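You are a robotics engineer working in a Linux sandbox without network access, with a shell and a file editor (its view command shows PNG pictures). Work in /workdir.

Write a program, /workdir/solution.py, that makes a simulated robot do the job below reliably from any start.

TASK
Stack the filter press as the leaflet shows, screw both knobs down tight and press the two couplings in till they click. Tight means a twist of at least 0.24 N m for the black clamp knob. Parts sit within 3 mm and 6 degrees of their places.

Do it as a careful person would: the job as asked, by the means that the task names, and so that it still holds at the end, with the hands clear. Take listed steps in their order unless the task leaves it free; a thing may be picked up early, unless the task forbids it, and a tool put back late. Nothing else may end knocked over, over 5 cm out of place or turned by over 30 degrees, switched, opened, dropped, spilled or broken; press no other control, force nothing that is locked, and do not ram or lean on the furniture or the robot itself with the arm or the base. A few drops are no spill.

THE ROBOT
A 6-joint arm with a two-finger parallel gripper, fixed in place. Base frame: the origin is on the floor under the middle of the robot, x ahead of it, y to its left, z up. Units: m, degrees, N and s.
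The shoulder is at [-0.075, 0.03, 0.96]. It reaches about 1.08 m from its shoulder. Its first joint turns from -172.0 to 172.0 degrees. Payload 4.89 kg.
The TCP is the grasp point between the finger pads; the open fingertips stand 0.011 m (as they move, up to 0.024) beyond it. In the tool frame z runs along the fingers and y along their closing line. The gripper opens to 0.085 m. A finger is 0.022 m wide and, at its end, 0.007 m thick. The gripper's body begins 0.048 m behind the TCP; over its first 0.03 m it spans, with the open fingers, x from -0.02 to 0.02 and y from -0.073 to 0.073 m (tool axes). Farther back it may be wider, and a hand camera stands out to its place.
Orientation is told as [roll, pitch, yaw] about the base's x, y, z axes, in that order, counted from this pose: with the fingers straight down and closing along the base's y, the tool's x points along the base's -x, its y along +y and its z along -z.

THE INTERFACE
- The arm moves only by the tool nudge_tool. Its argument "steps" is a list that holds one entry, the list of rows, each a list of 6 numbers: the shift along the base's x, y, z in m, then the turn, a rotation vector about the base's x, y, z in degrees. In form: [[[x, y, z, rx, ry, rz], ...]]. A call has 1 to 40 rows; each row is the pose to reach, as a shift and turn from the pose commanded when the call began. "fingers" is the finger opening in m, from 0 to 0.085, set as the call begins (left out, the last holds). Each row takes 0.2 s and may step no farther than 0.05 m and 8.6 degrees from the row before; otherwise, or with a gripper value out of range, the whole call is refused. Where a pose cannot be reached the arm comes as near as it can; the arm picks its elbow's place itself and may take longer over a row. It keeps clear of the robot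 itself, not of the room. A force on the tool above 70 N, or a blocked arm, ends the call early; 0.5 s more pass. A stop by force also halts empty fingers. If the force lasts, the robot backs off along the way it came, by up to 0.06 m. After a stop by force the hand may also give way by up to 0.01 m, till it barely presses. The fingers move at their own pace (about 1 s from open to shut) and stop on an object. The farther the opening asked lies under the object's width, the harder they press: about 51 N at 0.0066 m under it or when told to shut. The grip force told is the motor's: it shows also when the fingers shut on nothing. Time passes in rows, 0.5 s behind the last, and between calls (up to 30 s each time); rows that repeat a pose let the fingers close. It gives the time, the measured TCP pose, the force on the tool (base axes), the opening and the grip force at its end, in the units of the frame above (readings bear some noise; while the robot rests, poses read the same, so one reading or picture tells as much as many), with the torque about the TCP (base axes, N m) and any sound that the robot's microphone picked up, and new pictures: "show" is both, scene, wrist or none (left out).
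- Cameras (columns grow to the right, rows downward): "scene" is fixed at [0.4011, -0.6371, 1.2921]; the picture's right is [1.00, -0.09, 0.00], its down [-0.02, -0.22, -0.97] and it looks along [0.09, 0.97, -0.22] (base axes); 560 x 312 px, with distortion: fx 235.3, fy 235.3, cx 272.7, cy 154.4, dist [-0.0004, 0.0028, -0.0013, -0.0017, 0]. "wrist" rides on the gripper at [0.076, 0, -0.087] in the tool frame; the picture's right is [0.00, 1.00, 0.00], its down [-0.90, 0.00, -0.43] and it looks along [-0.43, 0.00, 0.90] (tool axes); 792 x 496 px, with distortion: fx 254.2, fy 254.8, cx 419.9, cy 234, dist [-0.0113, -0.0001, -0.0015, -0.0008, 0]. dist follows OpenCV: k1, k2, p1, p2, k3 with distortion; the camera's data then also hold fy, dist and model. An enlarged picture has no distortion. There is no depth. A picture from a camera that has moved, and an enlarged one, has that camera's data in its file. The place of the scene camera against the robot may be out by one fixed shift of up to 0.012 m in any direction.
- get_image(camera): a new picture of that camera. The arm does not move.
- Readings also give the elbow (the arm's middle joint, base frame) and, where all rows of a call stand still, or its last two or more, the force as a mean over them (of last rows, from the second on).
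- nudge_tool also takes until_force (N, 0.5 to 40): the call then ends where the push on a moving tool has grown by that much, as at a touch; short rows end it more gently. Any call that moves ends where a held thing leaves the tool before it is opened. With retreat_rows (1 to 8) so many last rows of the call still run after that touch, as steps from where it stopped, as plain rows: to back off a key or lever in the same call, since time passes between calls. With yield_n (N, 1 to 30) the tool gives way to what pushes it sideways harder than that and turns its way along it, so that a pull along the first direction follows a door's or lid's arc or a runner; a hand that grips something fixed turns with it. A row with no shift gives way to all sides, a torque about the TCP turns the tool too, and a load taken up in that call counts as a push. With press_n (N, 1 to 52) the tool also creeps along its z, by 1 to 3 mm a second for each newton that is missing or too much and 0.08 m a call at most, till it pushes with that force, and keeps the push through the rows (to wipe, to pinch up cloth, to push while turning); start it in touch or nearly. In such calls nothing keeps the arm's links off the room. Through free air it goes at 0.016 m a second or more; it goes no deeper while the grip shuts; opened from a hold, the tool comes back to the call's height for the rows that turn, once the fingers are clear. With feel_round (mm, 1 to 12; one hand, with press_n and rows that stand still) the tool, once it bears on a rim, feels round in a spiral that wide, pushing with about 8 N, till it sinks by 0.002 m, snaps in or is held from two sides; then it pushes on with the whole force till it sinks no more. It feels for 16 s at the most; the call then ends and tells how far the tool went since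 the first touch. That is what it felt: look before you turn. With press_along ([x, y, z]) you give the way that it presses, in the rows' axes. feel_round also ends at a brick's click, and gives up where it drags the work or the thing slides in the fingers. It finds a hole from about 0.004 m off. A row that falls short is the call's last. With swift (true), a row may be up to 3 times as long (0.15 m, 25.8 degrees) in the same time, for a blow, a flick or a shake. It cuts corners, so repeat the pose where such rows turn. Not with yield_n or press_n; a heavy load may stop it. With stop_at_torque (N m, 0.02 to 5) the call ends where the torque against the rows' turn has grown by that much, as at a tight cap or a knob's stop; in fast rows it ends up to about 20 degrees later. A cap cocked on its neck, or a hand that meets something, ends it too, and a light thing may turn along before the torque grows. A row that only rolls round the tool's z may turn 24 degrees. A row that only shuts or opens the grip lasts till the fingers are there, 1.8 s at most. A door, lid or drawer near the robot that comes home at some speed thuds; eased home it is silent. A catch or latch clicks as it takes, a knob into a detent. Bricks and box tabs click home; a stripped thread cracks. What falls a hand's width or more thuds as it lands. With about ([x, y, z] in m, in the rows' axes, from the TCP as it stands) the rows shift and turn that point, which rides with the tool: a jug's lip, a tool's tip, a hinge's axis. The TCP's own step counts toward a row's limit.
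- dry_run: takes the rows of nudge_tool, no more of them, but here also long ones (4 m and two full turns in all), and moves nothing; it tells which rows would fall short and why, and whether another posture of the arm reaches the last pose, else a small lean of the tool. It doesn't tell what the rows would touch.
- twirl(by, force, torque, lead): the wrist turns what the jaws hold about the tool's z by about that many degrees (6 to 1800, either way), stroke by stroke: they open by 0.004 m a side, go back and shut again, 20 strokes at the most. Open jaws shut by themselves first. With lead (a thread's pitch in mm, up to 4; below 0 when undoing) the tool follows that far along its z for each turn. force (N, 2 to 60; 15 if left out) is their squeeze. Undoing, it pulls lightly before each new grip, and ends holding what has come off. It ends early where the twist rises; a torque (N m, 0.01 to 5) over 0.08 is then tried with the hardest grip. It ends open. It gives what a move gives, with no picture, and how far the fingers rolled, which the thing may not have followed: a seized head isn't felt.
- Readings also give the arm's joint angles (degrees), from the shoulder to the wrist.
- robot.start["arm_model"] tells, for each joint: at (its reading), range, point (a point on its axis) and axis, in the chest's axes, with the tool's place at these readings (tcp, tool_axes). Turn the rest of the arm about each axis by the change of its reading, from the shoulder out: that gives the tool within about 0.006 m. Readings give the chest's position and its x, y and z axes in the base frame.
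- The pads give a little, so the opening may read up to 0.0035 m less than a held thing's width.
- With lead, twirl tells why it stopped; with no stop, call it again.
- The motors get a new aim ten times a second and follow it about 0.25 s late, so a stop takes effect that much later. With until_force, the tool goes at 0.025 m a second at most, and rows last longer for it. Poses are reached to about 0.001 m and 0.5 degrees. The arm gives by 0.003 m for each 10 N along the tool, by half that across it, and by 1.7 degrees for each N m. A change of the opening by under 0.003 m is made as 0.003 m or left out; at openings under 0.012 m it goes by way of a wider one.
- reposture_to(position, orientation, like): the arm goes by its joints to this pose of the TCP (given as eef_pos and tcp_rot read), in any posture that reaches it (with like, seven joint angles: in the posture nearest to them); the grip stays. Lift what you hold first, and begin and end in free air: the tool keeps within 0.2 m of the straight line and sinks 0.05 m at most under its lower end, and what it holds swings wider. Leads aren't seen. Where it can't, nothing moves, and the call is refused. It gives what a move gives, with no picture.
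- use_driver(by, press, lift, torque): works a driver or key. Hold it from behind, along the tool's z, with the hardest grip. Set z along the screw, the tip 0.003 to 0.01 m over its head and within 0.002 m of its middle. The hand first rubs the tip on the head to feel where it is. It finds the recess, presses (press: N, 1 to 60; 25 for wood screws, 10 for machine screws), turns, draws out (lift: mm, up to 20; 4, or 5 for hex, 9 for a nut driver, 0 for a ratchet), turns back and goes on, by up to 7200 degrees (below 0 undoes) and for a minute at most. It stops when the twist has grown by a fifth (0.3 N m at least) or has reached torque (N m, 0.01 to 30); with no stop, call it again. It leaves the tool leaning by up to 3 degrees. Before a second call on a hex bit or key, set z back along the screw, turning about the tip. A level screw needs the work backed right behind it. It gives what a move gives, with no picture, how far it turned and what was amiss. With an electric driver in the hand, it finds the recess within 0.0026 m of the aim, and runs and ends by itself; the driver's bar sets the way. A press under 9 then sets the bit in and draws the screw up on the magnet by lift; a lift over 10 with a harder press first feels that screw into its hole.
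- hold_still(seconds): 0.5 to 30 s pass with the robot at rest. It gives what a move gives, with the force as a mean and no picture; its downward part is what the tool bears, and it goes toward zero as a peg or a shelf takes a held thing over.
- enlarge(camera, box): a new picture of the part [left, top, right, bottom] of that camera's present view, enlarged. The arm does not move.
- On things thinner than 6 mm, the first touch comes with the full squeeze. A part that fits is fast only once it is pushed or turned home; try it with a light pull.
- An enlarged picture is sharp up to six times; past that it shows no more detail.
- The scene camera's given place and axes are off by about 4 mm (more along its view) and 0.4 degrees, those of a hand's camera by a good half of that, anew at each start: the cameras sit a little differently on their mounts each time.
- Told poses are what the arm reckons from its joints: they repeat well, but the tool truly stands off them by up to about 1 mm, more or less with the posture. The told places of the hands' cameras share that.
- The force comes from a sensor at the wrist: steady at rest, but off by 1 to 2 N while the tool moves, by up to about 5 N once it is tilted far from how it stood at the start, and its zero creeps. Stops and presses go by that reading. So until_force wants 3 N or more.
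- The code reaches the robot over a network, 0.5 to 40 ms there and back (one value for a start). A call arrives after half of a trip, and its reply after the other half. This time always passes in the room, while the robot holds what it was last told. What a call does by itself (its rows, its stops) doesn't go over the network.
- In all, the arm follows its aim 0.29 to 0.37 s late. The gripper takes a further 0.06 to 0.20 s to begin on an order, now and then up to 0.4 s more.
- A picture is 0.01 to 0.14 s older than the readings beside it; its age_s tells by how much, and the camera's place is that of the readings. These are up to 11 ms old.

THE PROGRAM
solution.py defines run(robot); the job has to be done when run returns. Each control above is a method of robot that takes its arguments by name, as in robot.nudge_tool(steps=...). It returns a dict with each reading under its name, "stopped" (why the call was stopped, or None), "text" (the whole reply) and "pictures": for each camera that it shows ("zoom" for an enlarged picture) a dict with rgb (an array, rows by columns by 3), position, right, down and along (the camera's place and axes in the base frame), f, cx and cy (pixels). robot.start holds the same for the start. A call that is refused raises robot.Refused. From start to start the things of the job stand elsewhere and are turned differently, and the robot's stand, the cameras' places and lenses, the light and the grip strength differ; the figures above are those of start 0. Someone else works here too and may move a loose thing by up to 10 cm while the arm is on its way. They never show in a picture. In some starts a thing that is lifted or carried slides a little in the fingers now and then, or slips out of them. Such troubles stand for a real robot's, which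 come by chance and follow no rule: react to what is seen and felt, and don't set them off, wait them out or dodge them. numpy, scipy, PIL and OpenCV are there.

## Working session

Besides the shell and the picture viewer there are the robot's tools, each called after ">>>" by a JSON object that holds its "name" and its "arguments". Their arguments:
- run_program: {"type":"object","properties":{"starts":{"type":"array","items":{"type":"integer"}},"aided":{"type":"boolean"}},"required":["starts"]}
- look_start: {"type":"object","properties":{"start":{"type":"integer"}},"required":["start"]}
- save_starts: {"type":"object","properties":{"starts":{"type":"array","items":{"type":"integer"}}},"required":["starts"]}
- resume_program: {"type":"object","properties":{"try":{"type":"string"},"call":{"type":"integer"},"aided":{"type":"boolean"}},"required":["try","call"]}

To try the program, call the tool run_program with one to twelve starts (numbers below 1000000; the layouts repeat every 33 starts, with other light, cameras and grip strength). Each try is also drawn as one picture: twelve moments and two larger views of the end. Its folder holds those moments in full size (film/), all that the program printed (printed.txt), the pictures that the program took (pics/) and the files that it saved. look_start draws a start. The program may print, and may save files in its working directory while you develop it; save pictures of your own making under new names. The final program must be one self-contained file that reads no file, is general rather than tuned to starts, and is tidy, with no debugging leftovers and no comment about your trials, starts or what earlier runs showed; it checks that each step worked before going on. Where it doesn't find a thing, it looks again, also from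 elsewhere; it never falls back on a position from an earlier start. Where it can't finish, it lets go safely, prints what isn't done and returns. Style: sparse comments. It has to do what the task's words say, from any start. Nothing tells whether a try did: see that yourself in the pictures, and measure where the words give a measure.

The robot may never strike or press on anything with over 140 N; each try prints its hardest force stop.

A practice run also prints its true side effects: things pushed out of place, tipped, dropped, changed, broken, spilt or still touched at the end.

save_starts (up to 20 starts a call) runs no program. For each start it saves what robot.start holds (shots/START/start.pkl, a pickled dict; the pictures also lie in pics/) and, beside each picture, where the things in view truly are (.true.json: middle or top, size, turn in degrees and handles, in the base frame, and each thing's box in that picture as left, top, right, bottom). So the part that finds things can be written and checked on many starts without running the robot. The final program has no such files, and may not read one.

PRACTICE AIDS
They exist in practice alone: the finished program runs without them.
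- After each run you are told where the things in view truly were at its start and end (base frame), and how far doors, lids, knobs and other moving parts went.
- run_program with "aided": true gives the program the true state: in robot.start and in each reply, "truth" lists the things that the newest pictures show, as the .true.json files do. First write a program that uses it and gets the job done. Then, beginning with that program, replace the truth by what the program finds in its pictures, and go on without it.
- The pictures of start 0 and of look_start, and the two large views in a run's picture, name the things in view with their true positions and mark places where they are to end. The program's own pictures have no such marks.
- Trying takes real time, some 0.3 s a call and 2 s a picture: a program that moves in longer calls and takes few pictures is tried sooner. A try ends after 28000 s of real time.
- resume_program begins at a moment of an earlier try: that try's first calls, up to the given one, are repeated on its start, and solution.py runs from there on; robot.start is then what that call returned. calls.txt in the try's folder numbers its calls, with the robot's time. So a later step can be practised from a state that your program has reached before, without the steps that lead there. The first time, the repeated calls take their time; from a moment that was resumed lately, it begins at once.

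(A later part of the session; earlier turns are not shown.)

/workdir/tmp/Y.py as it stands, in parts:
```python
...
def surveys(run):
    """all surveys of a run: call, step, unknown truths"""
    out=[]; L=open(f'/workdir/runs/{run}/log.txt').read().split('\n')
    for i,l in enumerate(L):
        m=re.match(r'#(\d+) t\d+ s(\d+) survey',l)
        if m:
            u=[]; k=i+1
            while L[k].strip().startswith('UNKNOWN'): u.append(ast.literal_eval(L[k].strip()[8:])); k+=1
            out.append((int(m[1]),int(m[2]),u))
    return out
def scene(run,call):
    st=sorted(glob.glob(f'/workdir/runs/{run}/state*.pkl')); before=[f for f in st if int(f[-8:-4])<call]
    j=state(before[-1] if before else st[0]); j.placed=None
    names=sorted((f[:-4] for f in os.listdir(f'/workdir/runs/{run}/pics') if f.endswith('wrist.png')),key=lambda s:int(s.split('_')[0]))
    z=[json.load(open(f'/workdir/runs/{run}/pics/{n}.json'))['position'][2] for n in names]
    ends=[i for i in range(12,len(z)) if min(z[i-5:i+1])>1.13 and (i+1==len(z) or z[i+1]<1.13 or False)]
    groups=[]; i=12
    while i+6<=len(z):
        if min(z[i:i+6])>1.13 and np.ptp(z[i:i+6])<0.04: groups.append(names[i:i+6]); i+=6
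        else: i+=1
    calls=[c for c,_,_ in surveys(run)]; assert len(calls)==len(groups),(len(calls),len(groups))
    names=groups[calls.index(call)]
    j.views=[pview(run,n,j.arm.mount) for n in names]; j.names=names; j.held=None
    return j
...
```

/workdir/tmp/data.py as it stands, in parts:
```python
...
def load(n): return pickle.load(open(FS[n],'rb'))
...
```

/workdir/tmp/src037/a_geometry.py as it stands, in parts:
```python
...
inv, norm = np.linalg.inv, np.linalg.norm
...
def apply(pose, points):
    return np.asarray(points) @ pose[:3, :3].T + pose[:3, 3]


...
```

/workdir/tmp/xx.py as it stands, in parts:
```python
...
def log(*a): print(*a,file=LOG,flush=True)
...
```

>>> {"name": "run_program", "arguments": {"starts": [0,4,6,9,26,29,13,20,14,10,1,27], "aided": true}}

```text
start 0: the program ran to its end; ended at 1614 s after 821 calls; force stops 1, the hardest at 70 N; side effects: none; picture: runs/037_start0/film.png
truly, at the start (base frame, m): blue drain plate middle [0.47, 0.554, 0.745], turned -39.0 degrees; white filter pad middle [0.699, 0.31, 0.756], turned -41.0 degrees; yellow spacer frame middle [0.314, 0.448, 0.745], turned 160.0 degrees; blue drain plate middle [0.526, 0.622, 0.745], turned -46.0 degrees; black filter pad middle [0.758, 0.377, 0.756], turned -41.0 degrees; yellow spacer frame middle [0.449, 0.786, 0.745], turned -42.0 degrees; blue drain plate middle [0.597, 0.679, 0.745], turned -35.0 degrees; brown filter pad middle [0.639, 0.242, 0.756], turned -41.0 degrees; yellow spacer frame middle [0.592, 0.864, 0.745], turned 7.0 degrees; steel head plate middle [0.724, 0.119, 0.747], turned 100.0 degrees; white sleeve middle [0.913, 0.324, 0.751], turned -161.0 degrees; white sleeve middle [0.81, 0.186,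 0.751], turned -57.0 degrees; black clamp knob middle [0.753, 0.542, 0.75], turned 40.0 degrees; black clamp knob middle [0.835, 0.412, 0.75], turned 64.0 degrees; red inlet coupling middle [0.519, 0.323, 0.748], turned 117.0 degrees
truly, at the end (base frame, m): blue drain plate middle [0.66, 0.504, 0.805], turned -45.0 degrees; white filter pad middle [0.66, 0.504, 0.788], turned -45.0 degrees; yellow spacer frame middle [0.66, 0.505, 0.795], turned 135.0 degrees; blue drain plate middle [0.66, 0.504, 0.829], turned -45.0 degrees; black filter pad middle [0.66, 0.504, 0.812], turned 135.0 degrees; yellow spacer frame middle [0.66, 0.504, 0.819], turned 135.0 degrees; blue drain plate middle [0.66, 0.505, 0.781], turned -45.0 degrees; brown filter pad middle [0.66, 0.504, 0.836], turned -44.0 degrees; yellow spacer frame middle [0.66, 0.505, 0.843], turned -45.0 degrees; steel head plate middle [0.66, 0.504, 0.855], turned 135.0 degrees; white sleeve middle [0.692, 0.473, 0.873], turned -86.0 degrees; white sleeve middle [0.628, 0.536, 0.873], turned 4.0 degrees; black clamp knob middle [0.628, 0.536, 0.894], turned -143.0 degrees; black clamp knob middle [0.692, 0.472, 0.894], turned -109.0 degrees; red inlet coupling middle [0.66, 0.504, 0.873], turned -180.0 degrees; green outlet coupling middle [0.617, 0.462, 0.783], turned -150.0 degrees
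Trouble: injected drop
Trouble: injected drop
Trouble: injected drop
Trouble: injected drop
The filter press is assembled.

start 4: the program ran to its end; ended at 1627 s after 799 calls; force stops 0; side effects: none; picture: runs/037_start4/film.png
truly, at the start (base frame, m): blue drain plate middle [0.246, 0.553, 0.745], turned -85.0 degrees; white filter pad middle [0.734, 0.402, 0.756], turned -45.0 degrees; yellow spacer frame middle [0.31, 0.678, 0.745], turned -23.0 degrees; blue drain plate middle [0.473, 0.624, 0.745], turned -41.0 degrees; black filter pad middle [0.798, 0.465, 0.756], turned -45.0 degrees; yellow spacer frame middle [0.375, 0.766, 0.745], turned -26.0 degrees; blue drain plate middle [0.538, 0.694, 0.745], turned -40.0 degrees; brown filter pad middle [0.67, 0.338, 0.756], turned -45.0 degrees; yellow spacer frame middle [0.481, 0.874, 0.745], turned 57.0 degrees; steel head plate middle [0.753, 0.229, 0.747], turned -88.0 degrees; white sleeve middle [0.858, 0.249, 0.751], turned 97.0 degrees; white sleeve middle [0.545, 0.295, 0.751], turned 99.0 degrees; black clamp knob middle [0.901, 0.414, 0.75], turned 113.0 degrees; black clamp knob middle [0.826, 0.344, 0.75], turned 32.0 degrees; red inlet coupling middle [0.448, 0.376, 0.748], turned -180.0 degrees; green outlet coupling middle [0.57, 0.377, 0.748], turned -161.0 degrees
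truly, at the end (base frame, m): blue drain plate middle [0.625, 0.54, 0.781], turned 135.0 degrees; white filter pad middle [0.624, 0.539, 0.788], turned -45.0 degrees; yellow spacer frame middle [0.624, 0.539, 0.819], turned 135.0 degrees; blue drain plate middle [0.625, 0.54, 0.829], turned -45.0 degrees; yellow spacer frame middle [0.624, 0.54, 0.795], turned -45.0 degrees; blue drain plate middle [0.625, 0.54, 0.805], turned -45.0 degrees; brown filter pad middle [0.624, 0.539, 0.836], turned -46.0 degrees; yellow spacer frame middle [0.624, 0.54, 0.843], turned -45.0 degrees; steel head plate middle [0.624, 0.54, 0.855], turned 135.0 degrees; white sleeve middle [0.593, 0.572, 0.872], turned 133.0 degrees; white sleeve middle [0.656, 0.507, 0.873], turned 128.0 degrees; black clamp knob middle [0.656, 0.508, 0.894], turned 125.0 degrees; black clamp knob middle [0.593, 0.571, 0.894], turned -6.0 degrees; red inlet coupling middle [0.624, 0.54, 0.873], turned -150.0 degrees; green outlet coupling middle [0.582, 0.497, 0.783], turned -151.0 degrees; filter press base middle [0.616, 0.531, 0.817], turned -45.0 degrees
Trouble: injected drop
Trouble: injected drop
Trouble: injected drop
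Trouble: injected drop
Trouble: injected drop
Trouble: injected drop
The filter press is assembled.

start 6: the program ran to its end; ended at 2046 s after 1028 calls; force stops 0; side effects: none; picture: runs/037_start6/film.png
truly, at the start (base frame, m): blue drain plate middle [0.414, 0.397, 0.745], turned -160.0 degrees; white filter pad middle [0.686, 0.425, 0.756], turned -42.0 degrees; yellow spacer frame middle [0.254, 0.738, 0.745], turned -34.0 degrees; blue drain plate middle [0.648, 0.663, 0.745], turned -48.0 degrees; black filter pad middle [0.746, 0.491, 0.756], turned -42.0 degrees; yellow spacer frame middle [0.334, 0.817, 0.745], turned -49.0 degrees; blue drain plate middle [0.491, 0.738, 0.745], turned -8.0 degrees; brown filter pad middle [0.626, 0.358, 0.756], turned -42.0 degrees; yellow spacer frame middle [0.409, 0.918, 0.745], turned 55.0 degrees; steel head plate middle [0.689, 0.242, 0.747], turned 72.0 degrees; white sleeve middle [0.866, 0.523, 0.751], turned -177.0 degrees; white sleeve middle [0.561, 0.417, 0.751], turned 1.0 degrees; black clamp knob middle [0.865, 0.353, 0.75], turned -164.0 degrees; black clamp knob middle [0.994, 0.452, 0.75], turned 115.0 degrees; red inlet coupling middle [0.381, 0.633, 0.748], turned 169.0 degrees; green outlet coupling middle [0.391, 0.558, 0.748], turned 144.0 degrees
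truly, at the end (base frame, m): blue drain plate middle [0.589, 0.575, 0.781], turned 135.0 degrees; white filter pad middle [0.589, 0.574, 0.788], turned -45.0 degrees; yellow spacer frame middle [0.589, 0.575, 0.819], turned 135.0 degrees; blue drain plate middle [0.59, 0.575, 0.829], turned 135.0 degrees; yellow spacer frame middle [0.59, 0.575, 0.795], turned 135.0 degrees; blue drain plate middle [0.589, 0.574, 0.805], turned -45.0 degrees; brown filter pad middle [0.589, 0.575, 0.836], turned -45.0 degrees; yellow spacer frame middle [0.589, 0.575, 0.843], turned -45.0 degrees; steel head plate middle [0.589, 0.575, 0.855], turned -45.0 degrees; white sleeve middle [0.621, 0.543, 0.873], turned -130.0 degrees; white sleeve middle [0.558, 0.606, 0.873], turned 61.0 degrees; black clamp knob middle [0.557, 0.607, 0.894], turned 65.0 degrees; black clamp knob middle [0.621, 0.543, 0.894], turned 115.0 degrees; red inlet coupling middle [0.589, 0.575, 0.873], turned 30.0 degrees; green outlet coupling middle [0.547, 0.532, 0.783], turned -83.0 degrees; filter press base middle [0.58, 0.566, 0.817], turned -45.0 degrees
Trouble: stopped in row 4: the held thing left the tool; the commanded pose is now the measured one
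Trouble: injected drop
Trouble: injected drop
Trouble: the knob is not where it was
Trouble: stopped in row 6: the held thing left the tool; the commanded pose is now the measured one
Trouble: injected drop
Trouble: stopped in row 4: the held thing left the tool; the commanded pose is now the measured one
Trouble: injected drop
The filter press is assembled.

start 9: the program ran to its end; ended at 1211 s after 727 calls; force stops 0; side effects: none; picture: runs/037_start9/film.png
truly, at the start (base frame, m): blue drain plate middle [0.421, 0.588, 0.745], turned -45.0 degrees; white filter pad middle [0.739, 0.377, 0.756], turned -43.0 degrees; yellow spacer frame middle [0.265, 0.546, 0.745], turned 22.0 degrees; blue drain plate middle [0.435, 0.413, 0.745], turned 126.0 degrees; black filter pad middle [0.8, 0.443, 0.756], turned -43.0 degrees; yellow spacer frame middle [0.433, 0.713, 0.745], turned 146.0 degrees; blue drain plate middle [0.548, 0.732, 0.745], turned -36.0 degrees; brown filter pad middle [0.678, 0.311, 0.756], turned -43.0 degrees; yellow spacer frame middle [0.397, 0.895, 0.745], turned 101.0 degrees; steel head plate middle [0.899, 0.349, 0.747], turned 158.0 degrees; white sleeve middle [0.57, 0.201, 0.751], turned 163.0 degrees; white sleeve middle [0.747, 0.149, 0.751], turned -143.0 degrees; black clamp knob middle [0.711, 0.596, 0.75], turned 115.0 degrees; black clamp knob middle [0.938, 0.504, 0.75], turned 62.0 degrees; red inlet coupling middle [0.556, 0.268, 0.748], turned -121.0 degrees; green outlet coupling middle [0.474, 0.517, 0.748], turned 23.0 degrees
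truly, at the end (base frame, m): blue drain plate middle [0.625, 0.539, 0.805], turned 135.0 degrees; white filter pad middle [0.625, 0.539, 0.788], turned -45.0 degrees; yellow spacer frame middle [0.625, 0.54, 0.795], turned -45.0 degrees; blue drain plate middle [0.624, 0.539, 0.828], turned 135.0 degrees; black filter pad middle [0.625, 0.539, 0.811], turned -45.0 degrees; yellow spacer frame middle [0.624, 0.539, 0.818], turned 135.0 degrees; blue drain plate middle [0.625, 0.539, 0.781], turned -45.0 degrees; brown filter pad middle [0.625, 0.54, 0.835], turned -45.0 degrees; yellow spacer frame middle [0.624, 0.539, 0.842], turned -45.0 degrees; steel head plate middle [0.625, 0.539, 0.854], turned 135.0 degrees; white sleeve middle [0.613, 0.495, 0.762], turned -99.0 degrees; white sleeve middle [0.593, 0.572, 0.872], turned -94.0 degrees; black clamp knob middle [0.938, 0.504, 0.75], turned 62.0 degrees; red inlet coupling middle [0.556, 0.268, 0.748], turned -121.0 degrees; green outlet coupling middle [0.474, 0.517, 0.748], turned 23.0 degrees; coupling block middle [0.536, 0.451, 0.749], turned -45.0 degrees
Trouble: injected drop
Trouble: injected drop
Trouble: injected drop
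Trouble: the sleeve is out of reach
Trouble: the sleeve is out of reach
Trouble: the sleeve is out of reach
Trouble: the sleeve is out of reach
Trouble: the sleeve is out of reach
Trouble: the sleeve is out of reach
Trouble: the sleeve is out of reach
Trouble: the sleeve is out of reach
Trouble: the sleeve is out of reach
Not fitted: sleeve, knob, knob, green coupling, red coupling

start 26: the program ran to its end; ended at 1554 s after 793 calls; force stops 0; side effects: none; picture: runs/037_start26/film.png
truly, at the start (base frame, m): blue drain plate middle [0.301, 0.616, 0.745], turned -133.0 degrees; white filter pad middle [0.696, 0.447, 0.756], turned -47.0 degrees; yellow spacer frame middle [0.249, 0.716, 0.745], turned 142.0 degrees; blue drain plate middle [0.317, 0.507, 0.745], turned 55.0 degrees; black filter pad middle [0.762, 0.508, 0.756], turned -47.0 degrees; yellow spacer frame middle [0.322, 0.805, 0.745], turned -69.0 degrees; blue drain plate middle [0.468, 0.702, 0.745], turned 52.0 degrees; brown filter pad middle [0.63, 0.386, 0.756], turned -47.0 degrees; yellow spacer frame middle [0.471, 0.869, 0.745], turned 179.0 degrees; steel head plate middle [0.399, 0.354, 0.747], turned -32.0 degrees; white sleeve middle [0.827, 0.359, 0.751], turned 17.0 degrees; white sleeve middle [0.975, 0.49, 0.751], turned 11.0 degrees; black clamp knob middle [0.694, 0.263, 0.75], turned -47.0 degrees; black clamp knob middle [0.67, 0.645, 0.75], turned 164.0 degrees; red inlet coupling middle [0.428, 0.443, 0.748], turned -177.0 degrees; green outlet coupling middle [0.816, 0.421, 0.748], turned 100.0 degrees
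truly, at the end (base frame, m): blue drain plate middle [0.589, 0.575, 0.829], turned 135.0 degrees; yellow spacer frame middle [0.589, 0.575, 0.819], turned -45.0 degrees; blue drain plate middle [0.589, 0.575, 0.805], turned -45.0 degrees; yellow spacer frame middle [0.589, 0.574, 0.795], turned 135.0 degrees; blue drain plate middle [0.589, 0.575, 0.781], turned -45.0 degrees; brown filter pad middle [0.589, 0.575, 0.836], turned -45.0 degrees; yellow spacer frame middle [0.589, 0.574, 0.843], turned 135.0 degrees; steel head plate middle [0.589, 0.575, 0.855], turned -45.0 degrees; white sleeve middle [0.558, 0.607, 0.872], turned 51.0 degrees; white sleeve middle [0.621, 0.543, 0.873], turned 48.0 degrees; black clamp knob middle [0.621, 0.543, 0.894], turned -154.0 degrees; black clamp knob middle [0.557, 0.607, 0.894], turned 146.0 degrees; red inlet coupling middle [0.589, 0.575, 0.873], turned 51.0 degrees; green outlet coupling middle [0.547, 0.533, 0.783], turned -170.0 degrees; filter press base middle [0.58, 0.566, 0.817], turned -45.0 degrees; leaflet middle [0.778, 0.738, 0.873], turned -46.0 degrees
Trouble: injected drop
Trouble: stopped in row 6: the held thing left the tool; the commanded pose is now the measured one
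Trouble: injected drop
Trouble: injected drop
The filter press is assembled.

start 29: the program ran to its end; ended at 1567 s after 816 calls; force stops 0; side effects: none; picture: runs/037_start29/film.png
truly, at the start (base frame, m): blue drain plate middle [0.248, 0.451, 0.745], turned 52.0 degrees; white filter pad middle [0.663, 0.402, 0.756], turned -45.0 degrees; yellow spacer frame middle [0.362, 0.755, 0.745], turned 33.0 degrees; blue drain plate middle [0.407, 0.634, 0.745], turned -49.0 degrees; black filter pad middle [0.727, 0.465, 0.756], turned -45.0 degrees; yellow spacer frame middle [0.166, 0.753, 0.745], turned 147.0 degrees; blue drain plate middle [0.472, 0.693, 0.745], turned -43.0 degrees; brown filter pad middle [0.6, 0.338, 0.756], turned -45.0 degrees; yellow spacer frame middle [0.469, 0.905, 0.745], turned 104.0 degrees; steel head plate middle [0.569, 0.23, 0.747], turned 141.0 degrees; white sleeve middle [0.8, 0.317, 0.751], turned -137.0 degrees; white sleeve middle [0.687, 0.259, 0.751], turned 99.0 degrees; black clamp knob middle [0.886, 0.45, 0.75], turned 10.0 degrees; black clamp knob middle [0.812, 0.398, 0.75], turned -136.0 degrees; red inlet coupling middle [0.375, 0.351, 0.748], turned 96.0 degrees; green outlet coupling middle [0.379, 0.498, 0.748], turned -169.0 degrees
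truly, at the end (base frame, m): blue drain plate middle [0.553, 0.54, 0.781], turned -46.0 degrees; yellow spacer frame middle [0.553, 0.54, 0.795], turned -45.0 degrees; blue drain plate middle [0.553, 0.54, 0.805], turned 135.0 degrees; black filter pad middle [0.553, 0.539, 0.812], turned -45.0 degrees; yellow spacer frame middle [0.554, 0.539, 0.819], turned -45.0 degrees; blue drain plate middle [0.554, 0.539, 0.829], turned 135.0 degrees; brown filter pad middle [0.554, 0.539, 0.836], turned -45.0 degrees; yellow spacer frame middle [0.554, 0.539, 0.843], turned -44.0 degrees; steel head plate middle [0.554, 0.539, 0.855], turned 135.0 degrees; white sleeve middle [0.586, 0.507, 0.873], turned -90.0 degrees; white sleeve middle [0.522, 0.571, 0.872], turned 114.0 degrees; black clamp knob middle [0.585, 0.508, 0.894], turned -3.0 degrees; black clamp knob middle [0.522, 0.571, 0.894], turned 165.0 degrees; red inlet coupling middle [0.554, 0.539, 0.873], turned -121.0 degrees; green outlet coupling middle [0.511, 0.497, 0.783], turned -150.0 degrees; filter press base middle [0.545, 0.531, 0.817], turned -45.0 degrees
Trouble: stopped in row 5: the held thing left the tool; the commanded pose is now the measured one
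Trouble: injected drop
Trouble: injected drop
Trouble: the red coupling is not where it was
The filter press is assembled.

start 13: the program ran to its end; ended at 2036 s after 979 calls; force stops 0; side effects: none; picture: runs/037_start13/film.png
truly, at the start (base frame, m): blue drain plate middle [0.374, 0.597, 0.745], turned 15.0 degrees; white filter pad middle [0.676, 0.377, 0.756], turned -45.0 degrees; yellow spacer frame middle [0.178, 0.726, 0.745], turned 133.0 degrees; blue drain plate middle [0.271, 0.491, 0.745], turned 109.0 degrees; black filter pad middle [0.74, 0.44, 0.756], turned -45.0 degrees; yellow spacer frame middle [0.272, 0.839, 0.745], turned -86.0 degrees; blue drain plate middle [0.596, 0.657, 0.745], turned 136.0 degrees; brown filter pad middle [0.612, 0.314, 0.756], turned -45.0 degrees; yellow spacer frame middle [0.477, 0.832, 0.745], turned -150.0 degrees; steel head plate middle [0.581, 0.154, 0.747], turned 24.0 degrees; white sleeve middle [0.665, 0.084, 0.751], turned 146.0 degrees; white sleeve middle [0.654, 0.225, 0.751], turned -66.0 degrees; black clamp knob middle [0.885, 0.358, 0.75], turned 170.0 degrees; black clamp knob middle [0.467, 0.308, 0.75], turned -79.0 degrees; red inlet coupling middle [0.51, 0.367, 0.748], turned 58.0 degrees; green outlet coupling middle [0.374, 0.736, 0.748], turned 46.0 degrees
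truly, at the end (base frame, m): blue drain plate middle [0.553, 0.54, 0.805], turned 135.0 degrees; white filter pad middle [0.553, 0.54, 0.788], turned -45.0 degrees; yellow spacer frame middle [0.554, 0.539, 0.819], turned -45.0 degrees; blue drain plate middle [0.553, 0.54, 0.781], turned -44.0 degrees; black filter pad middle [0.553, 0.54, 0.812], turned -45.0 degrees; yellow spacer frame middle [0.554, 0.54, 0.795], turned 135.0 degrees; blue drain plate middle [0.553, 0.54, 0.829], turned -45.0 degrees; brown filter pad middle [0.553, 0.54, 0.836], turned -45.0 degrees; yellow spacer frame middle [0.554, 0.54, 0.843], turned 135.0 degrees; steel head plate middle [0.554, 0.54, 0.855], turned -45.0 degrees; white sleeve middle [0.522, 0.572, 0.872], turned -157.0 degrees; white sleeve middle [0.585, 0.507, 0.873], turned -83.0 degrees; black clamp knob middle [0.586, 0.508, 0.894], turned 159.0 degrees; black clamp knob middle [0.522, 0.571, 0.894], turned -125.0 degrees; red inlet coupling middle [0.554, 0.54, 0.873], turned -150.0 degrees; green outlet coupling middle [0.511, 0.497, 0.783], turned -120.0 degrees
Trouble: injected drop
Trouble: the press is not where it was
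Trouble: injected drop
Trouble: the fingers missed the yellow frame
Trouble: injected drop
Trouble: injected drop
Trouble: injected drop
Trouble: injected drop
Trouble: the sleeve is not in the fingers as it should be
Trouble: injected drop
Trouble: injected drop
The filter press is assembled.

start 20: the program ran to its end; ended at 2013 s after 1011 calls; force stops 0; side effects: none; picture: runs/037_start20/film.png
truly, at the start (base frame, m): blue drain plate middle [0.437, 0.578, 0.745], turned 135.0 degrees; white filter pad middle [0.795, 0.368, 0.756], turned -38.0 degrees; yellow spacer frame middle [0.287, 0.551, 0.745], turned -99.0 degrees; blue drain plate middle [0.526, 0.612, 0.745], turned -47.0 degrees; black filter pad middle [0.85, 0.439, 0.756], turned -38.0 degrees; yellow spacer frame middle [0.321, 0.722, 0.745], turned 154.0 degrees; blue drain plate middle [0.564, 0.711, 0.745], turned -43.0 degrees; brown filter pad middle [0.74, 0.296, 0.756], turned -38.0 degrees; yellow spacer frame middle [0.537, 0.871, 0.745], turned -29.0 degrees; steel head plate middle [0.636, 0.192, 0.747], turned 73.0 degrees; white sleeve middle [0.678, 0.099, 0.751], turned -89.0 degrees; black clamp knob middle [0.794, 0.189, 0.75], turned -48.0 degrees; black clamp knob middle [0.957, 0.347, 0.75], turned -103.0 degrees; red inlet coupling middle [0.445, 0.446, 0.748], turned -129.0 degrees; green outlet coupling middle [0.454, 0.709, 0.748], turned -152.0 degrees
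truly, at the end (base frame, m): blue drain plate middle [0.66, 0.505, 0.805], turned 135.0 degrees; white filter pad middle [0.659, 0.504, 0.788], turned -45.0 degrees; yellow spacer frame middle [0.66, 0.504, 0.819], turned 135.0 degrees; blue drain plate middle [0.66, 0.505, 0.829], turned 135.0 degrees; black filter pad middle [0.66, 0.504, 0.812], turned 135.0 degrees; yellow spacer frame middle [0.66, 0.505, 0.795], turned -45.0 degrees; blue drain plate middle [0.66, 0.504, 0.781], turned -46.0 degrees; brown filter pad middle [0.66, 0.504, 0.836], turned -45.0 degrees; yellow spacer frame middle [0.66, 0.504, 0.843], turned 135.0 degrees; steel head plate middle [0.659, 0.504, 0.855], turned -45.0 degrees; white sleeve middle [0.691, 0.473, 0.873], turned 52.0 degrees; white sleeve middle [0.627, 0.536, 0.873], turned -38.0 degrees; black clamp knob middle [0.628, 0.536, 0.894], turned -12.0 degrees; black clamp knob middle [0.692, 0.472, 0.894], turned -102.0 degrees; red inlet coupling middle [0.659, 0.504, 0.873], turned -149.0 degrees; green outlet coupling middle [0.617, 0.462, 0.783], turned -60.0 degrees
Trouble: stopped in row 5: the held thing left the tool; the commanded pose is now the measured one
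Trouble: stopped in row 7: the held thing left the tool; the commanded pose is now the measured one
Trouble: stopped in row 7: the held thing left the tool; the commanded pose is now the measured one
Trouble: injected drop
Trouble: injected drop
Trouble: stopped in row 4: the held thing left the tool; the commanded pose is now the measured one
Trouble: injected drop
Trouble: injected drop
Trouble: injected drop
Trouble: injected drop
Trouble: injected drop
Trouble: injected drop
The filter press is assembled.

start 14: the program ran to its end; ended at 1669 s after 815 calls; force stops 0; side effects: none; picture: runs/037_start14/film.png
truly, at the start (base frame, m): blue drain plate middle [0.318, 0.517, 0.745], turned 139.0 degrees; white filter pad middle [0.642, 0.451, 0.756], turned -42.0 degrees; yellow spacer frame middle [0.19, 0.638, 0.745], turned -131.0 degrees; blue drain plate middle [0.376, 0.663, 0.745], turned 66.0 degrees; black filter pad middle [0.702, 0.518, 0.756], turned -42.0 degrees; yellow spacer frame middle [0.224, 0.919, 0.745], turned -11.0 degrees; blue drain plate middle [0.474, 0.779, 0.745], turned -41.0 degrees; brown filter pad middle [0.581, 0.384, 0.756], turned -42.0 degrees; yellow spacer frame middle [0.445, 0.952, 0.745], turned -21.0 degrees; steel head plate middle [0.495, 0.312, 0.747], turned -96.0 degrees; white sleeve middle [0.869, 0.512, 0.751], turned -104.0 degrees; white sleeve middle [0.694, 0.379, 0.751], turned 101.0 degrees; black clamp knob middle [0.819, 0.423, 0.75], turned -48.0 degrees; black clamp knob middle [0.92, 0.438, 0.75], turned -79.0 degrees; red inlet coupling middle [0.405, 0.39, 0.748], turned -122.0 degrees; green outlet coupling middle [0.315, 0.794, 0.748], turned 20.0 degrees
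truly, at the end (base frame, m): blue drain plate middle [0.554, 0.611, 0.829], turned -45.0 degrees; white filter pad middle [0.554, 0.61, 0.788], turned -45.0 degrees; yellow spacer frame middle [0.554, 0.611, 0.795], turned 135.0 degrees; blue drain plate middle [0.554, 0.61, 0.781], turned -45.0 degrees; black filter pad middle [0.554, 0.61, 0.812], turned -45.0 degrees; yellow spacer frame middle [0.554, 0.61, 0.819], turned -45.0 degrees; blue drain plate middle [0.554, 0.61, 0.805], turned 135.0 degrees; brown filter pad middle [0.554, 0.61, 0.836], turned -45.0 degrees; yellow spacer frame middle [0.554, 0.611, 0.843], turned 135.0 degrees; steel head plate middle [0.554, 0.611, 0.855], turned 135.0 degrees; white sleeve middle [0.586, 0.578, 0.873], turned -71.0 degrees; white sleeve middle [0.522, 0.642, 0.873], turned 107.0 degrees; black clamp knob middle [0.522, 0.642, 0.894], turned -37.0 degrees; black clamp knob middle [0.586, 0.579, 0.894], turned -111.0 degrees; red inlet coupling middle [0.554, 0.611, 0.873], turned -150.0 degrees; green outlet coupling middle [0.511, 0.568, 0.783], turned 31.0 degrees
Trouble: the fingers missed the yellow frame
Trouble: stopped in row 7: the held thing left the tool; the commanded pose is now the measured one
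Trouble: injected drop
Trouble: injected drop
Trouble: injected drop
Trouble: injected drop
The filter press is assembled.

start 10: the program ran to its end; ended at 1184 s after 694 calls; force stops 0; side effects: none; picture: runs/037_start10/film.png
truly, at the start (base frame, m): blue drain plate middle [0.424, 0.516, 0.745], turned -55.0 degrees; white filter pad middle [0.757, 0.336, 0.756], turned -55.0 degrees; yellow spacer frame middle [0.217, 0.633, 0.745], turned 134.0 degrees; blue drain plate middle [0.548, 0.646, 0.745], turned 145.0 degrees; black filter pad middle [0.83, 0.388, 0.756], turned -55.0 degrees; yellow spacer frame middle [0.408, 0.343, 0.745], turned 67.0 degrees; blue drain plate middle [0.349, 0.731, 0.745], turned -84.0 degrees; brown filter pad middle [0.683, 0.284, 0.756], turned -55.0 degrees; yellow spacer frame middle [0.528, 0.844, 0.745], turned -17.0 degrees; steel head plate middle [0.746, 0.091, 0.747], turned 43.0 degrees; white sleeve middle [0.7, 0.148, 0.751], turned 140.0 degrees; white sleeve middle [0.556, 0.239, 0.751], turned -67.0 degrees; black clamp knob middle [0.668, 0.558, 0.75], turned 62.0 degrees; black clamp knob middle [0.911, 0.254, 0.75], turned -88.0 degrees; red inlet coupling middle [0.495, 0.303, 0.748], turned -175.0 degrees; green outlet coupling middle [0.493, 0.554, 0.748], turned 39.0 degrees
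truly, at the end (base frame, m): blue drain plate middle [0.624, 0.469, 0.828], turned 135.0 degrees; white filter pad middle [0.625, 0.469, 0.788], turned -45.0 degrees; yellow spacer frame middle [0.625, 0.469, 0.818], turned -45.0 degrees; blue drain plate middle [0.625, 0.469, 0.805], turned 135.0 degrees; black filter pad middle [0.624, 0.469, 0.811], turned -45.0 degrees; yellow spacer frame middle [0.624, 0.469, 0.795], turned -45.0 degrees; blue drain plate middle [0.624, 0.469, 0.781], turned 135.0 degrees; brown filter pad middle [0.625, 0.469, 0.835], turned -46.0 degrees; yellow spacer frame middle [0.625, 0.469, 0.842], turned -45.0 degrees; steel head plate middle [0.625, 0.469, 0.854], turned -45.0 degrees; white sleeve middle [0.593, 0.501, 0.872], turned -180.0 degrees; white sleeve middle [0.691, 0.226, 0.752], turned -43.0 degrees; black clamp knob middle [0.668, 0.558, 0.75], turned 62.0 degrees; black clamp knob middle [0.911, 0.254, 0.75], turned -88.0 degrees; red inlet coupling middle [0.495, 0.303, 0.748], turned -175.0 degrees; green outlet coupling middle [0.493, 0.554, 0.748], turned 39.0 degrees
Trouble: the head plate is not where it was
Trouble: injected drop
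Trouble: the sleeve is not where it was
Trouble: the sleeve is not where it was
Trouble: the sleeve is not where it was
Trouble: the sleeve is not where it was
Trouble: the sleeve is not where it was
Trouble: the sleeve is not where it was
Trouble: the sleeve is not where it was
Trouble: the sleeve is not where it was
Trouble: the sleeve is not where it was
Not fitted: sleeve, knob, knob, green coupling, red coupling

start 1: the program ran to its end; ended at 1933 s after 964 calls; force stops 0; side effects: none; picture: runs/037_start1/film.png
truly, at the start (base frame, m): blue drain plate middle [0.359, 0.601, 0.745], turned -129.0 degrees; white filter pad middle [0.615, 0.367, 0.756], turned -42.0 degrees; yellow spacer frame middle [0.25, 0.677, 0.745], turned -46.0 degrees; blue drain plate middle [0.337, 0.408, 0.745], turned -85.0 degrees; black filter pad middle [0.675, 0.433, 0.756], turned -42.0 degrees; yellow spacer frame middle [0.317, 0.74, 0.745], turned -38.0 degrees; blue drain plate middle [0.423, 0.817, 0.745], turned -146.0 degrees; brown filter pad middle [0.554, 0.3, 0.756], turned -42.0 degrees; yellow spacer frame middle [0.22, 0.843, 0.745], turned -20.0 degrees; steel head plate middle [0.641, 0.172, 0.747], turned 170.0 degrees; white sleeve middle [0.598, 0.649, 0.751], turned 130.0 degrees; white sleeve middle [0.664, 0.604, 0.751], turned -12.0 degrees; black clamp knob middle [0.751, 0.346, 0.75], turned -132.0 degrees; black clamp knob middle [0.933, 0.525, 0.75], turned -83.0 degrees; red inlet coupling middle [0.465, 0.644, 0.748], turned 59.0 degrees; green outlet coupling middle [0.399, 0.518, 0.748], turned -35.0 degrees
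truly, at the end (base frame, m): blue drain plate middle [0.554, 0.539, 0.781], turned 135.0 degrees; yellow spacer frame middle [0.554, 0.539, 0.819], turned 135.0 degrees; blue drain plate middle [0.554, 0.539, 0.805], turned 135.0 degrees; yellow spacer frame middle [0.554, 0.539, 0.843], turned 135.0 degrees; blue drain plate middle [0.554, 0.539, 0.829], turned 135.0 degrees; brown filter pad middle [0.554, 0.54, 0.836], turned -45.0 degrees; yellow spacer frame middle [0.553, 0.54, 0.795], turned 135.0 degrees; steel head plate middle [0.554, 0.54, 0.855], turned 135.0 degrees; white sleeve middle [0.522, 0.571, 0.872], turned 157.0 degrees; white sleeve middle [0.586, 0.507, 0.873], turned 72.0 degrees; black clamp knob middle [0.522, 0.571, 0.894], turned -135.0 degrees; black clamp knob middle [0.585, 0.508, 0.894], turned -136.0 degrees; red inlet coupling middle [0.554, 0.54, 0.873], turned -60.0 degrees; green outlet coupling middle [0.511, 0.497, 0.783], turned 90.0 degrees; filter press base middle [0.545, 0.531, 0.817], turned -45.0 degrees; coupling block middle [0.465, 0.451, 0.749], turned -45.0 degrees
Trouble: the fingers missed the blue plate
Trouble: injected drop
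Trouble: injected drop
Trouble: the knob is not where it was
Trouble: injected drop
Trouble: the knob is not where it was
Trouble: injected drop
Trouble: injected drop
The filter press is assembled.

start 27: the program ran to its end; ended at 1647 s after 819 calls; force stops 0; side effects: none; picture: runs/037_start27/film.png
truly, at the start (base frame, m): blue drain plate middle [0.387, 0.41, 0.745], turned -138.0 degrees; white filter pad middle [0.746, 0.412, 0.756], turned -40.0 degrees; yellow spacer frame middle [0.26, 0.592, 0.745], turned -68.0 degrees; blue drain plate middle [0.524, 0.903, 0.745], turned 127.0 degrees; black filter pad middle [0.804, 0.481, 0.756], turned -40.0 degrees; yellow spacer frame middle [0.416, 0.695, 0.745], turned 134.0 degrees; blue drain plate middle [0.539, 0.684, 0.745], turned -42.0 degrees; brown filter pad middle [0.688, 0.343, 0.756], turned -40.0 degrees; yellow spacer frame middle [0.432, 0.85, 0.745], turned -60.0 degrees; steel head plate middle [0.538, 0.295, 0.747], turned 29.0 degrees; white sleeve middle [0.757, 0.265, 0.751], turned 174.0 degrees; white sleeve middle [0.693, 0.21, 0.751], turned 28.0 degrees; black clamp knob middle [0.951, 0.51, 0.75], turned -30.0 degrees; black clamp knob middle [0.789, 0.22, 0.75], turned 149.0 degrees; red inlet coupling middle [0.469, 0.584, 0.748], turned -176.0 degrees; green outlet coupling middle [0.498, 0.408, 0.748], turned -106.0 degrees
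truly, at the end (base frame, m): blue drain plate middle [0.624, 0.539, 0.781], turned 135.0 degrees; yellow spacer frame middle [0.625, 0.54, 0.795], turned 135.0 degrees; blue drain plate middle [0.625, 0.539, 0.829], turned -46.0 degrees; yellow spacer frame middle [0.624, 0.54, 0.819], turned -45.0 degrees; blue drain plate middle [0.625, 0.54, 0.805], turned -45.0 degrees; brown filter pad middle [0.624, 0.54, 0.836], turned -45.0 degrees; yellow spacer frame middle [0.625, 0.54, 0.843], turned 135.0 degrees; steel head plate middle [0.624, 0.54, 0.855], turned -45.0 degrees; white sleeve middle [0.656, 0.507, 0.873], turned 18.0 degrees; white sleeve middle [0.593, 0.572, 0.872], turned 67.0 degrees; black clamp knob middle [0.656, 0.508, 0.894], turned -14.0 degrees; black clamp knob middle [0.593, 0.571, 0.894], turned 115.0 degrees; red inlet coupling middle [0.624, 0.539, 0.873], turned 126.0 degrees; green outlet coupling middle [0.582, 0.497, 0.783], turned -60.0 degrees; filter press base middle [0.616, 0.531, 0.817], turned -45.0 degrees; leaflet middle [0.788, 0.727, 0.873], turned -44.0 degrees
Trouble: the blue plate is not where it was
Trouble: injected drop
Trouble: stopped in row 7: the held thing left the tool; the commanded pose is now the measured one
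Trouble: injected drop
Trouble: stopped in row 7: the held thing left the tool; the commanded pose is now the measured one
Trouble: injected drop
The filter press is assembled.
```

```bash
cd /workdir; grep -A14 "INJECT sleeve" runs/037_start9/log.txt | cut -c1-220 | tail -16; grep -A22 "INJECT sleeve" runs/037_start10/log.txt | cut -c1-220 | tail -24; grep -H "CRASH\|FALSE\|-> NONE" runs/037*/log.txt | sed 's/runs.037_//; s/.log.txt//'| cut -c1-200
```

```text
--
#439 INJECT sleeve at press frame [-38.59 -52.13 192.61]
      #440 nudge_tool stop=None ['heard: thud'] p=[0.6559, 0.5073, 0.9472] F=[-0.4, 0.4, 0.2] open=0.0291 
TROUBLE injected drop
--- #440 take_stock 11 sleeve
#456 t704 s11 survey cpu 12 leaflets [0.98] loose 5/5 sle0.63 kno0.81 kno0.74 gre0.67 red0.78
   UNKNOWN {'name': 'white sleeve', 'centre': [0.613, 0.495, 0.762], 'size': [0.018, 0.018, 0.022], 'yaw': -99.0, 'tilt': 90}
#462 t720 s11 inspect sleeve q0.63 tilt 0 at [960.42 232.35 762.51] FALSE -> NONE
#466   measure press q0.69 d=[-0.5  -0.54  0.  ] r=[0.   0.   0.01] 
#468 t726 s11 sight NONE seat err [ 63.47 -64.46   1.38]
#477 t740 s11 inspect sleeve q0.66 tilt 78 at [611.58 495.18 765.14] err [-1.42  0.18  3.14] true tilt 90 -> sleeve q0.72 tilt 90 at [613.08 494.95 763.87] err [ 0.08 -0.05  1.87] true tilt 90
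#477 STRAYS missing ['sleeve'] cpu 5 found 1
TROUBLE the sleeve is out of reach
--- #477 take_stock 11 sleeve
#492 t764 s11 survey cpu 12 leaflets [1.0] loose 4/5 kno0.83 kno0.78 gre0.67 red0.79
   UNKNOWN {'name': 'white sleeve', 'centre': [0.613, 0.495, 0.762], 'size': [0.018, 0.018, 0.022], 'yaw': -99.0, 'tilt': 90}
#427 INJECT sleeve at press frame [-173.38 -138.33  103.43]
      #428 nudge_tool stop=None ['heard: thud'] p=[0.5934, 0.2478, 0.9465] F=[-0.1, 0.0, -0.4] open=0.0292 
TROUBLE injected drop
--- #428 take_stock 11 sleeve
#444 t679 s11 survey cpu 12 leaflets [1.0] loose 5/5 sle0.66 kno0.75 kno0.73 gre0.64 red0.65
#453 t698 s11 inspect sleeve q0.66 tilt 0 at [690.5  224.88 750.84] err [-0.5  -1.12 -1.16] true tilt 10 -> sleeve q0.93 tilt 0 at [690.89 226.65 750.84] err [-0.11  0.65 -1.16] true tilt 10
--- #453 fit_next 11 sleeve
#457   measure sleeve NONE
TROUBLE the sleeve is not where it was
--- #457 take_stock 11 sleeve
#473 t734 s11 survey cpu 11 leaflets [1.0] loose 5/5 sle0.65 kno0.74 kno0.68 gre0.61 red0.62
#482 t753 s11 inspect sleeve q0.65 tilt 0 at [689.89 224.89 750.84] err [-1.11 -1.11 -1.16] true tilt 10 -> sleeve q0.97 tilt 0 at [690.52 226.11 750.84] err [-0.48  0.11 -1.16] true tilt 10
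--- #482 fit_next 11 sleeve
#486   measure sleeve NONE
TROUBLE the sleeve is not where it was
--- #486 take_stock 11 sleeve
#502 t790 s11 survey cpu 13 leaflets [0.95] loose 5/5 sle0.66 kno0.78 kno0.74 gre0.60 red0.62
#511 t810 s11 inspect sleeve q0.66 tilt 0 at [690.06 224.69 750.84] err [-0.94 -1.31 -1.16] true tilt 10 -> sleeve q0.96 tilt 0 at [691.14 225.88 750.84] err [ 0.14 -0.12 -1.16] true tilt 10
--- #511 fit_next 11 sleeve
#515   measure sleeve NONE
TROUBLE the sleeve is not where it was
--- #515 take_stock 11 sleeve
#531 t848 s11 survey cpu 11 leaflets [1.0] loose 5/5 sle0.65 kno0.74 kno0.67 gre0.64 red0.63
start0:#397 t601 s10 inspect sleeve q0.60 tilt 0 at [1026.72  230.36  761.13] FALSE -> NONE
start0:#557 t869 s12 inspect knob q0.76 tilt 179 at [915.19 366.77 750.11] FALSE -> knob q0.88 tilt 180 at [915.63 366.3  750.3 ] FALSE
start13:#664 t1195 s11 inspect sleeve q0.71 tilt 90 at [765.19 322.75 748.6 ] FALSE -> sleeve q0.92 tilt 90 at [765.24 322.93 748.6 ] FALSE
start26:#454 t690 s12 inspect knob q0.88 tilt 180 at [514.28 307.86 749.09] FALSE -> knob q0.88 tilt 180 at [513.56 307.98 750.46] FALSE
start9:#462 t720 s11 inspect sleeve q0.63 tilt 0 at [960.42 232.35 762.51] FALSE -> NONE
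start9:#648 t1068 s11 inspect sleeve q0.61 tilt 0 at [961.2  232.42 761.75] FALSE -> NONE
```

```bash
cd /workdir; for s in 6 29 13 14 1; do echo == $s; grep -B5 "TROUBLE the" runs/037_start$s/log.txt | cut -c1-200 | grep -v survey; done
```

```text
== 6
      #646 nudge_tool stop=stopped in row 8: the force on the tool changed by as much as was aske [] p=[0.7991, 0.2655, 0.7749] F=[0.6, -0.6, 1.1] open=0.0351 
#646 t1212 s13 lower short 4.2 F=[ 0.6 -0.6  1.1] d=[ 0.18 -0.13  4.24] r=[-0.22  0.08  0.14]
#648 t1215 s13 put_down 
--- #648 fit_next 13 knob
#652   measure knob NONE
TROUBLE the knob is not where it was
== 29
#732 t1438 s15 measure_held red coupling q0.61 d=[-0.25 -0.03  0.09] r=[0.11 0.01 0.36] err [-0.2  -1.4   1.23]
      #733 nudge_tool stop=stopped in row 8: the force on the tool changed by as much as was aske [] p=[0.4796, 0.3549, 0.7632] F=[0.7, 1.7, -1.2] open=0.046 
#733 t1440 s15 lower short 0.5 F=[ 0.7  1.7 -1.2] d=[-0.32 -0.16  0.53] r=[-0.05  0.29  0.24]
#735 t1443 s15 put_down 
#739   measure red coupling NONE
TROUBLE the red coupling is not where it was
== 13
#105 t204 s0 pick_up blue plate direct=True opening=0.0561 F=25.4 lean=0 askew=0
#109 t213 s0 measure_held blue plate q0.85 d=[-0.1   0.06  3.41] r=[-0.02  0.13 -0.07] err [ 0.58 -0.19 -0.73]
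#112 t221 s0 lower short 0.0 F=[-0.2  0.2 -0.3] d=[-0.06  0.02  0.33] r=[-0.26 -0.07  0.1 ]
#112 t221 s0 insert 
#118   measure press NONE
TROUBLE the press is not where it was
--
#196 t382 s1 sight q0.99 off [-0.63  0.06  0.18] err [ 0.02 -0.1  -0.18] seat err [ 0.65 -0.16 -0.36]
--- #196 fit_next 2 yellow frame
#200   measure yellow frame q0.94 d=[0.66 0.78 0.14] r=[ 0.    0.   -0.14] err [-0.56  0.62 -0.22]
#203 t396 s2 lower short 0.0 F=[0.1 0.5 1. ] d=[-0.24 -0.72  0.01] r=[ 0.09  0.21 -0.05]
   opening 0.0513 F 0.0
TROUBLE the fingers missed the yellow frame
--
#623 t1121 s11 inspect sleeve q0.65 tilt 95 at [870.66 414.36 748.36] err [-0.34  0.36  0.36] true tilt 90 -> sleeve q0.91 tilt 90 at [870.02 413.58 748.6 ] err [-0.98 -0.42  0.6 ] true tilt 90
#623 STRAYS missing ['sleeve'] cpu 5 found 1
#627   measure sleeve q0.71 d=[ 0.6  -0.14  0.  ] r=[-0.   -0.   -0.47] err [-0.3  -0.61  0.6 ]
#627 grasp cost 22.5 w18 h1.5 lean -0
#630 t1136 s11 lower short 0.0 F=[-0.3  0.7  2.2] d=[-0.    0.41 -0.33] r=[ 0.    0.   -0.41]
TROUBLE the sleeve is not in the fingers as it should be
== 14
--- #196 fit_next 5 yellow frame
#201   measure yellow frame q1.00 d=[-0.27 -0.35 -0.07] r=[0.   0.   0.08] err [ 0.02  0.   -0.42]
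#201 grasp cost 15.6 w69 h1.5 lean -11
#204 t337 s5 lower short 0.0 F=[-0.1  0.2  0.4] d=[0.78 0.12 0.42] r=[-0.05  0.38 -0.22]
   opening 0.0644 F 2.5
TROUBLE the fingers missed the yellow frame
== 1
#141 t234 s2 sight q0.95 off [-0.54  0.61  0.04] err [ 0.34  0.24 -0.01] seat err [ 0.89 -0.37 -0.04]
--- #141 fit_next 3 blue plate
#145   measure blue plate q0.94 d=[-0.51  0.47 -0.02] r=[ 0.    0.   -0.19] err [ 0.39 -0.44 -0.06]
#148 t246 s3 lower short 0.0 F=[-0.2 -0.7  5.7] d=[0.11 0.74 3.74] r=[ 0.42 -0.08  0.11]
   opening 0.0516 F 3.2
TROUBLE the fingers missed the blue plate
--
#510 t828 s12 measure_held knob q0.90 d=[-0.22 -0.02  0.09] r=[-0.02 -0.47  0.08] err [ 0.52 -0.59  1.7 ]
#511 t830 s12 lower short 0.0 F=[-3.4  0.6 -2.2] d=[-0.15 -0.19 -0.06] r=[0.12 0.03 0.03]
#513 t834 s12 put_down 
--- #513 fit_next 12 knob
#517   measure knob NONE
TROUBLE the knob is not where it was
--
#648 t1236 s13 measure_held knob q0.88 d=[-0.2  -0.06  0.53] r=[-0.03  0.31  0.25] err [ 0.34 -0.98  0.96]
#649 t1238 s13 lower short 0.0 F=[-2.7 -0.2 -2.5] d=[0.09 0.25 0.04] r=[-0.12  0.01 -0.23]
#651 t1241 s13 put_down 
--- #651 fit_next 13 knob
#655   measure knob NONE
TROUBLE the knob is not where it was
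```

```bash
cd /workdir; export OMP_NUM_THREADS=1; cat > tmp/t51.py <<'E'
from Y import *
for run in sorted(os.path.basename(r) for r in glob.glob('/workdir/runs/0[23][0-9]_start*')):
    if int(run[:3])<28 or not os.path.exists(f'/workdir/runs/{run}/log.txt'): continue
    L=open(f'/workdir/runs/{run}/log.txt').read().split('\n'); st=sorted(glob.glob(f'/workdir/runs/{run}/state*.pkl'))
    if not st: continue
    press=pickle.load(open(st[0],'rb'))['press'][1]; last=''; out=[]
    for l in L:
        m=re.match(r'#(\d+) t\d+ s\d+ pick_up (.*?) direct',l)
        if m: last=m[2]; n0=int(m[1])
        m=re.match(r'\s+#(\d+) \w+ stop=stopped in row (\d+): the held thing left.*p=(\[.*?\])',l)
        if m: p=apply(inv(press),ast.literal_eval(m[3]))*1e3; out.append(f'{last[:5]}+{int(m[1])-n0}r{m[2]}({p[0]:.0f},{p[1]:.0f},{p[2]:.0f})')
    print(run[1:].replace('start',''),' '.join(out)) if out else 0
E
cd tmp; python3 t51.py
```

```text
28_6 yello+1r7(-87,307,72)
28_9 blue +1r14(-99,182,71)
34_13 yello+25r6(-235,164,64) yello+27r7(-22,156,71) yello+24r4(108,62,20) blue +1r20(-95,197,56)
34_20 yello+2r14(-29,-5,201) yello+1r10(80,218,71) blue +1r10(-112,199,71) black+24r5(156,381,65)
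34_27 blue +2r4(-170,100,160) yello+2r4(-154,185,152)
34_3 yello+24r7(-187,185,71) red c+1r14(-209,121,71)
34_32 yello+1r8(-60,303,73) black+25r5(-321,185,59) blue +2r6(29,164,194) blue +2r6(30,165,195)
35_12 knob+1r8(47,-340,86)
35_16 blue +2r10(34,71,197) white+120r3(-25,-186,32)
35_19 yello+1r10(-57,253,72) yello+1r11(-52,160,62) blue +1r21(-150,157,71)
35_2 +-598r6(-244,165,66) yello+1r9(-156,195,73) yello+1r21(57,186,72)
35_8 yello+1r4(-4,198,71)
36_1 white+25r7(-20,450,71) yello+1r18(-53,208,72)
36_13 yello+1r1(14,408,72)
36_14 yello+1r18(-154,377,58)
36_15 yello+2r9(-149,123,199) yello+1r12(-43,291,72) yello+2r15(0,-1,196)
36_32 blue +27r7(-105,201,71) yello+27r7(-55,332,72) yello+25r7(-17,184,72) yello+1r12(167,296,75) yello+1r10(-4,166,72)
37_14 yello+15r7(-88,190,72)
37_20 yello+2r5(-206,235,193) yello+2r7(81,148,197) blue +2r7(-121,150,62) brown+24r4(157,380,53)
37_26 knob+15r6(-241,-138,75)
37_27 knob+33r7(-188,6,77) green+2r7(-101,26,86)
37_29 yello+1r5(-100,374,72)
37_6 head +2r4(-208,-69,165) knob+33r6(-141,130,73) green+1r4(-174,114,77)
```

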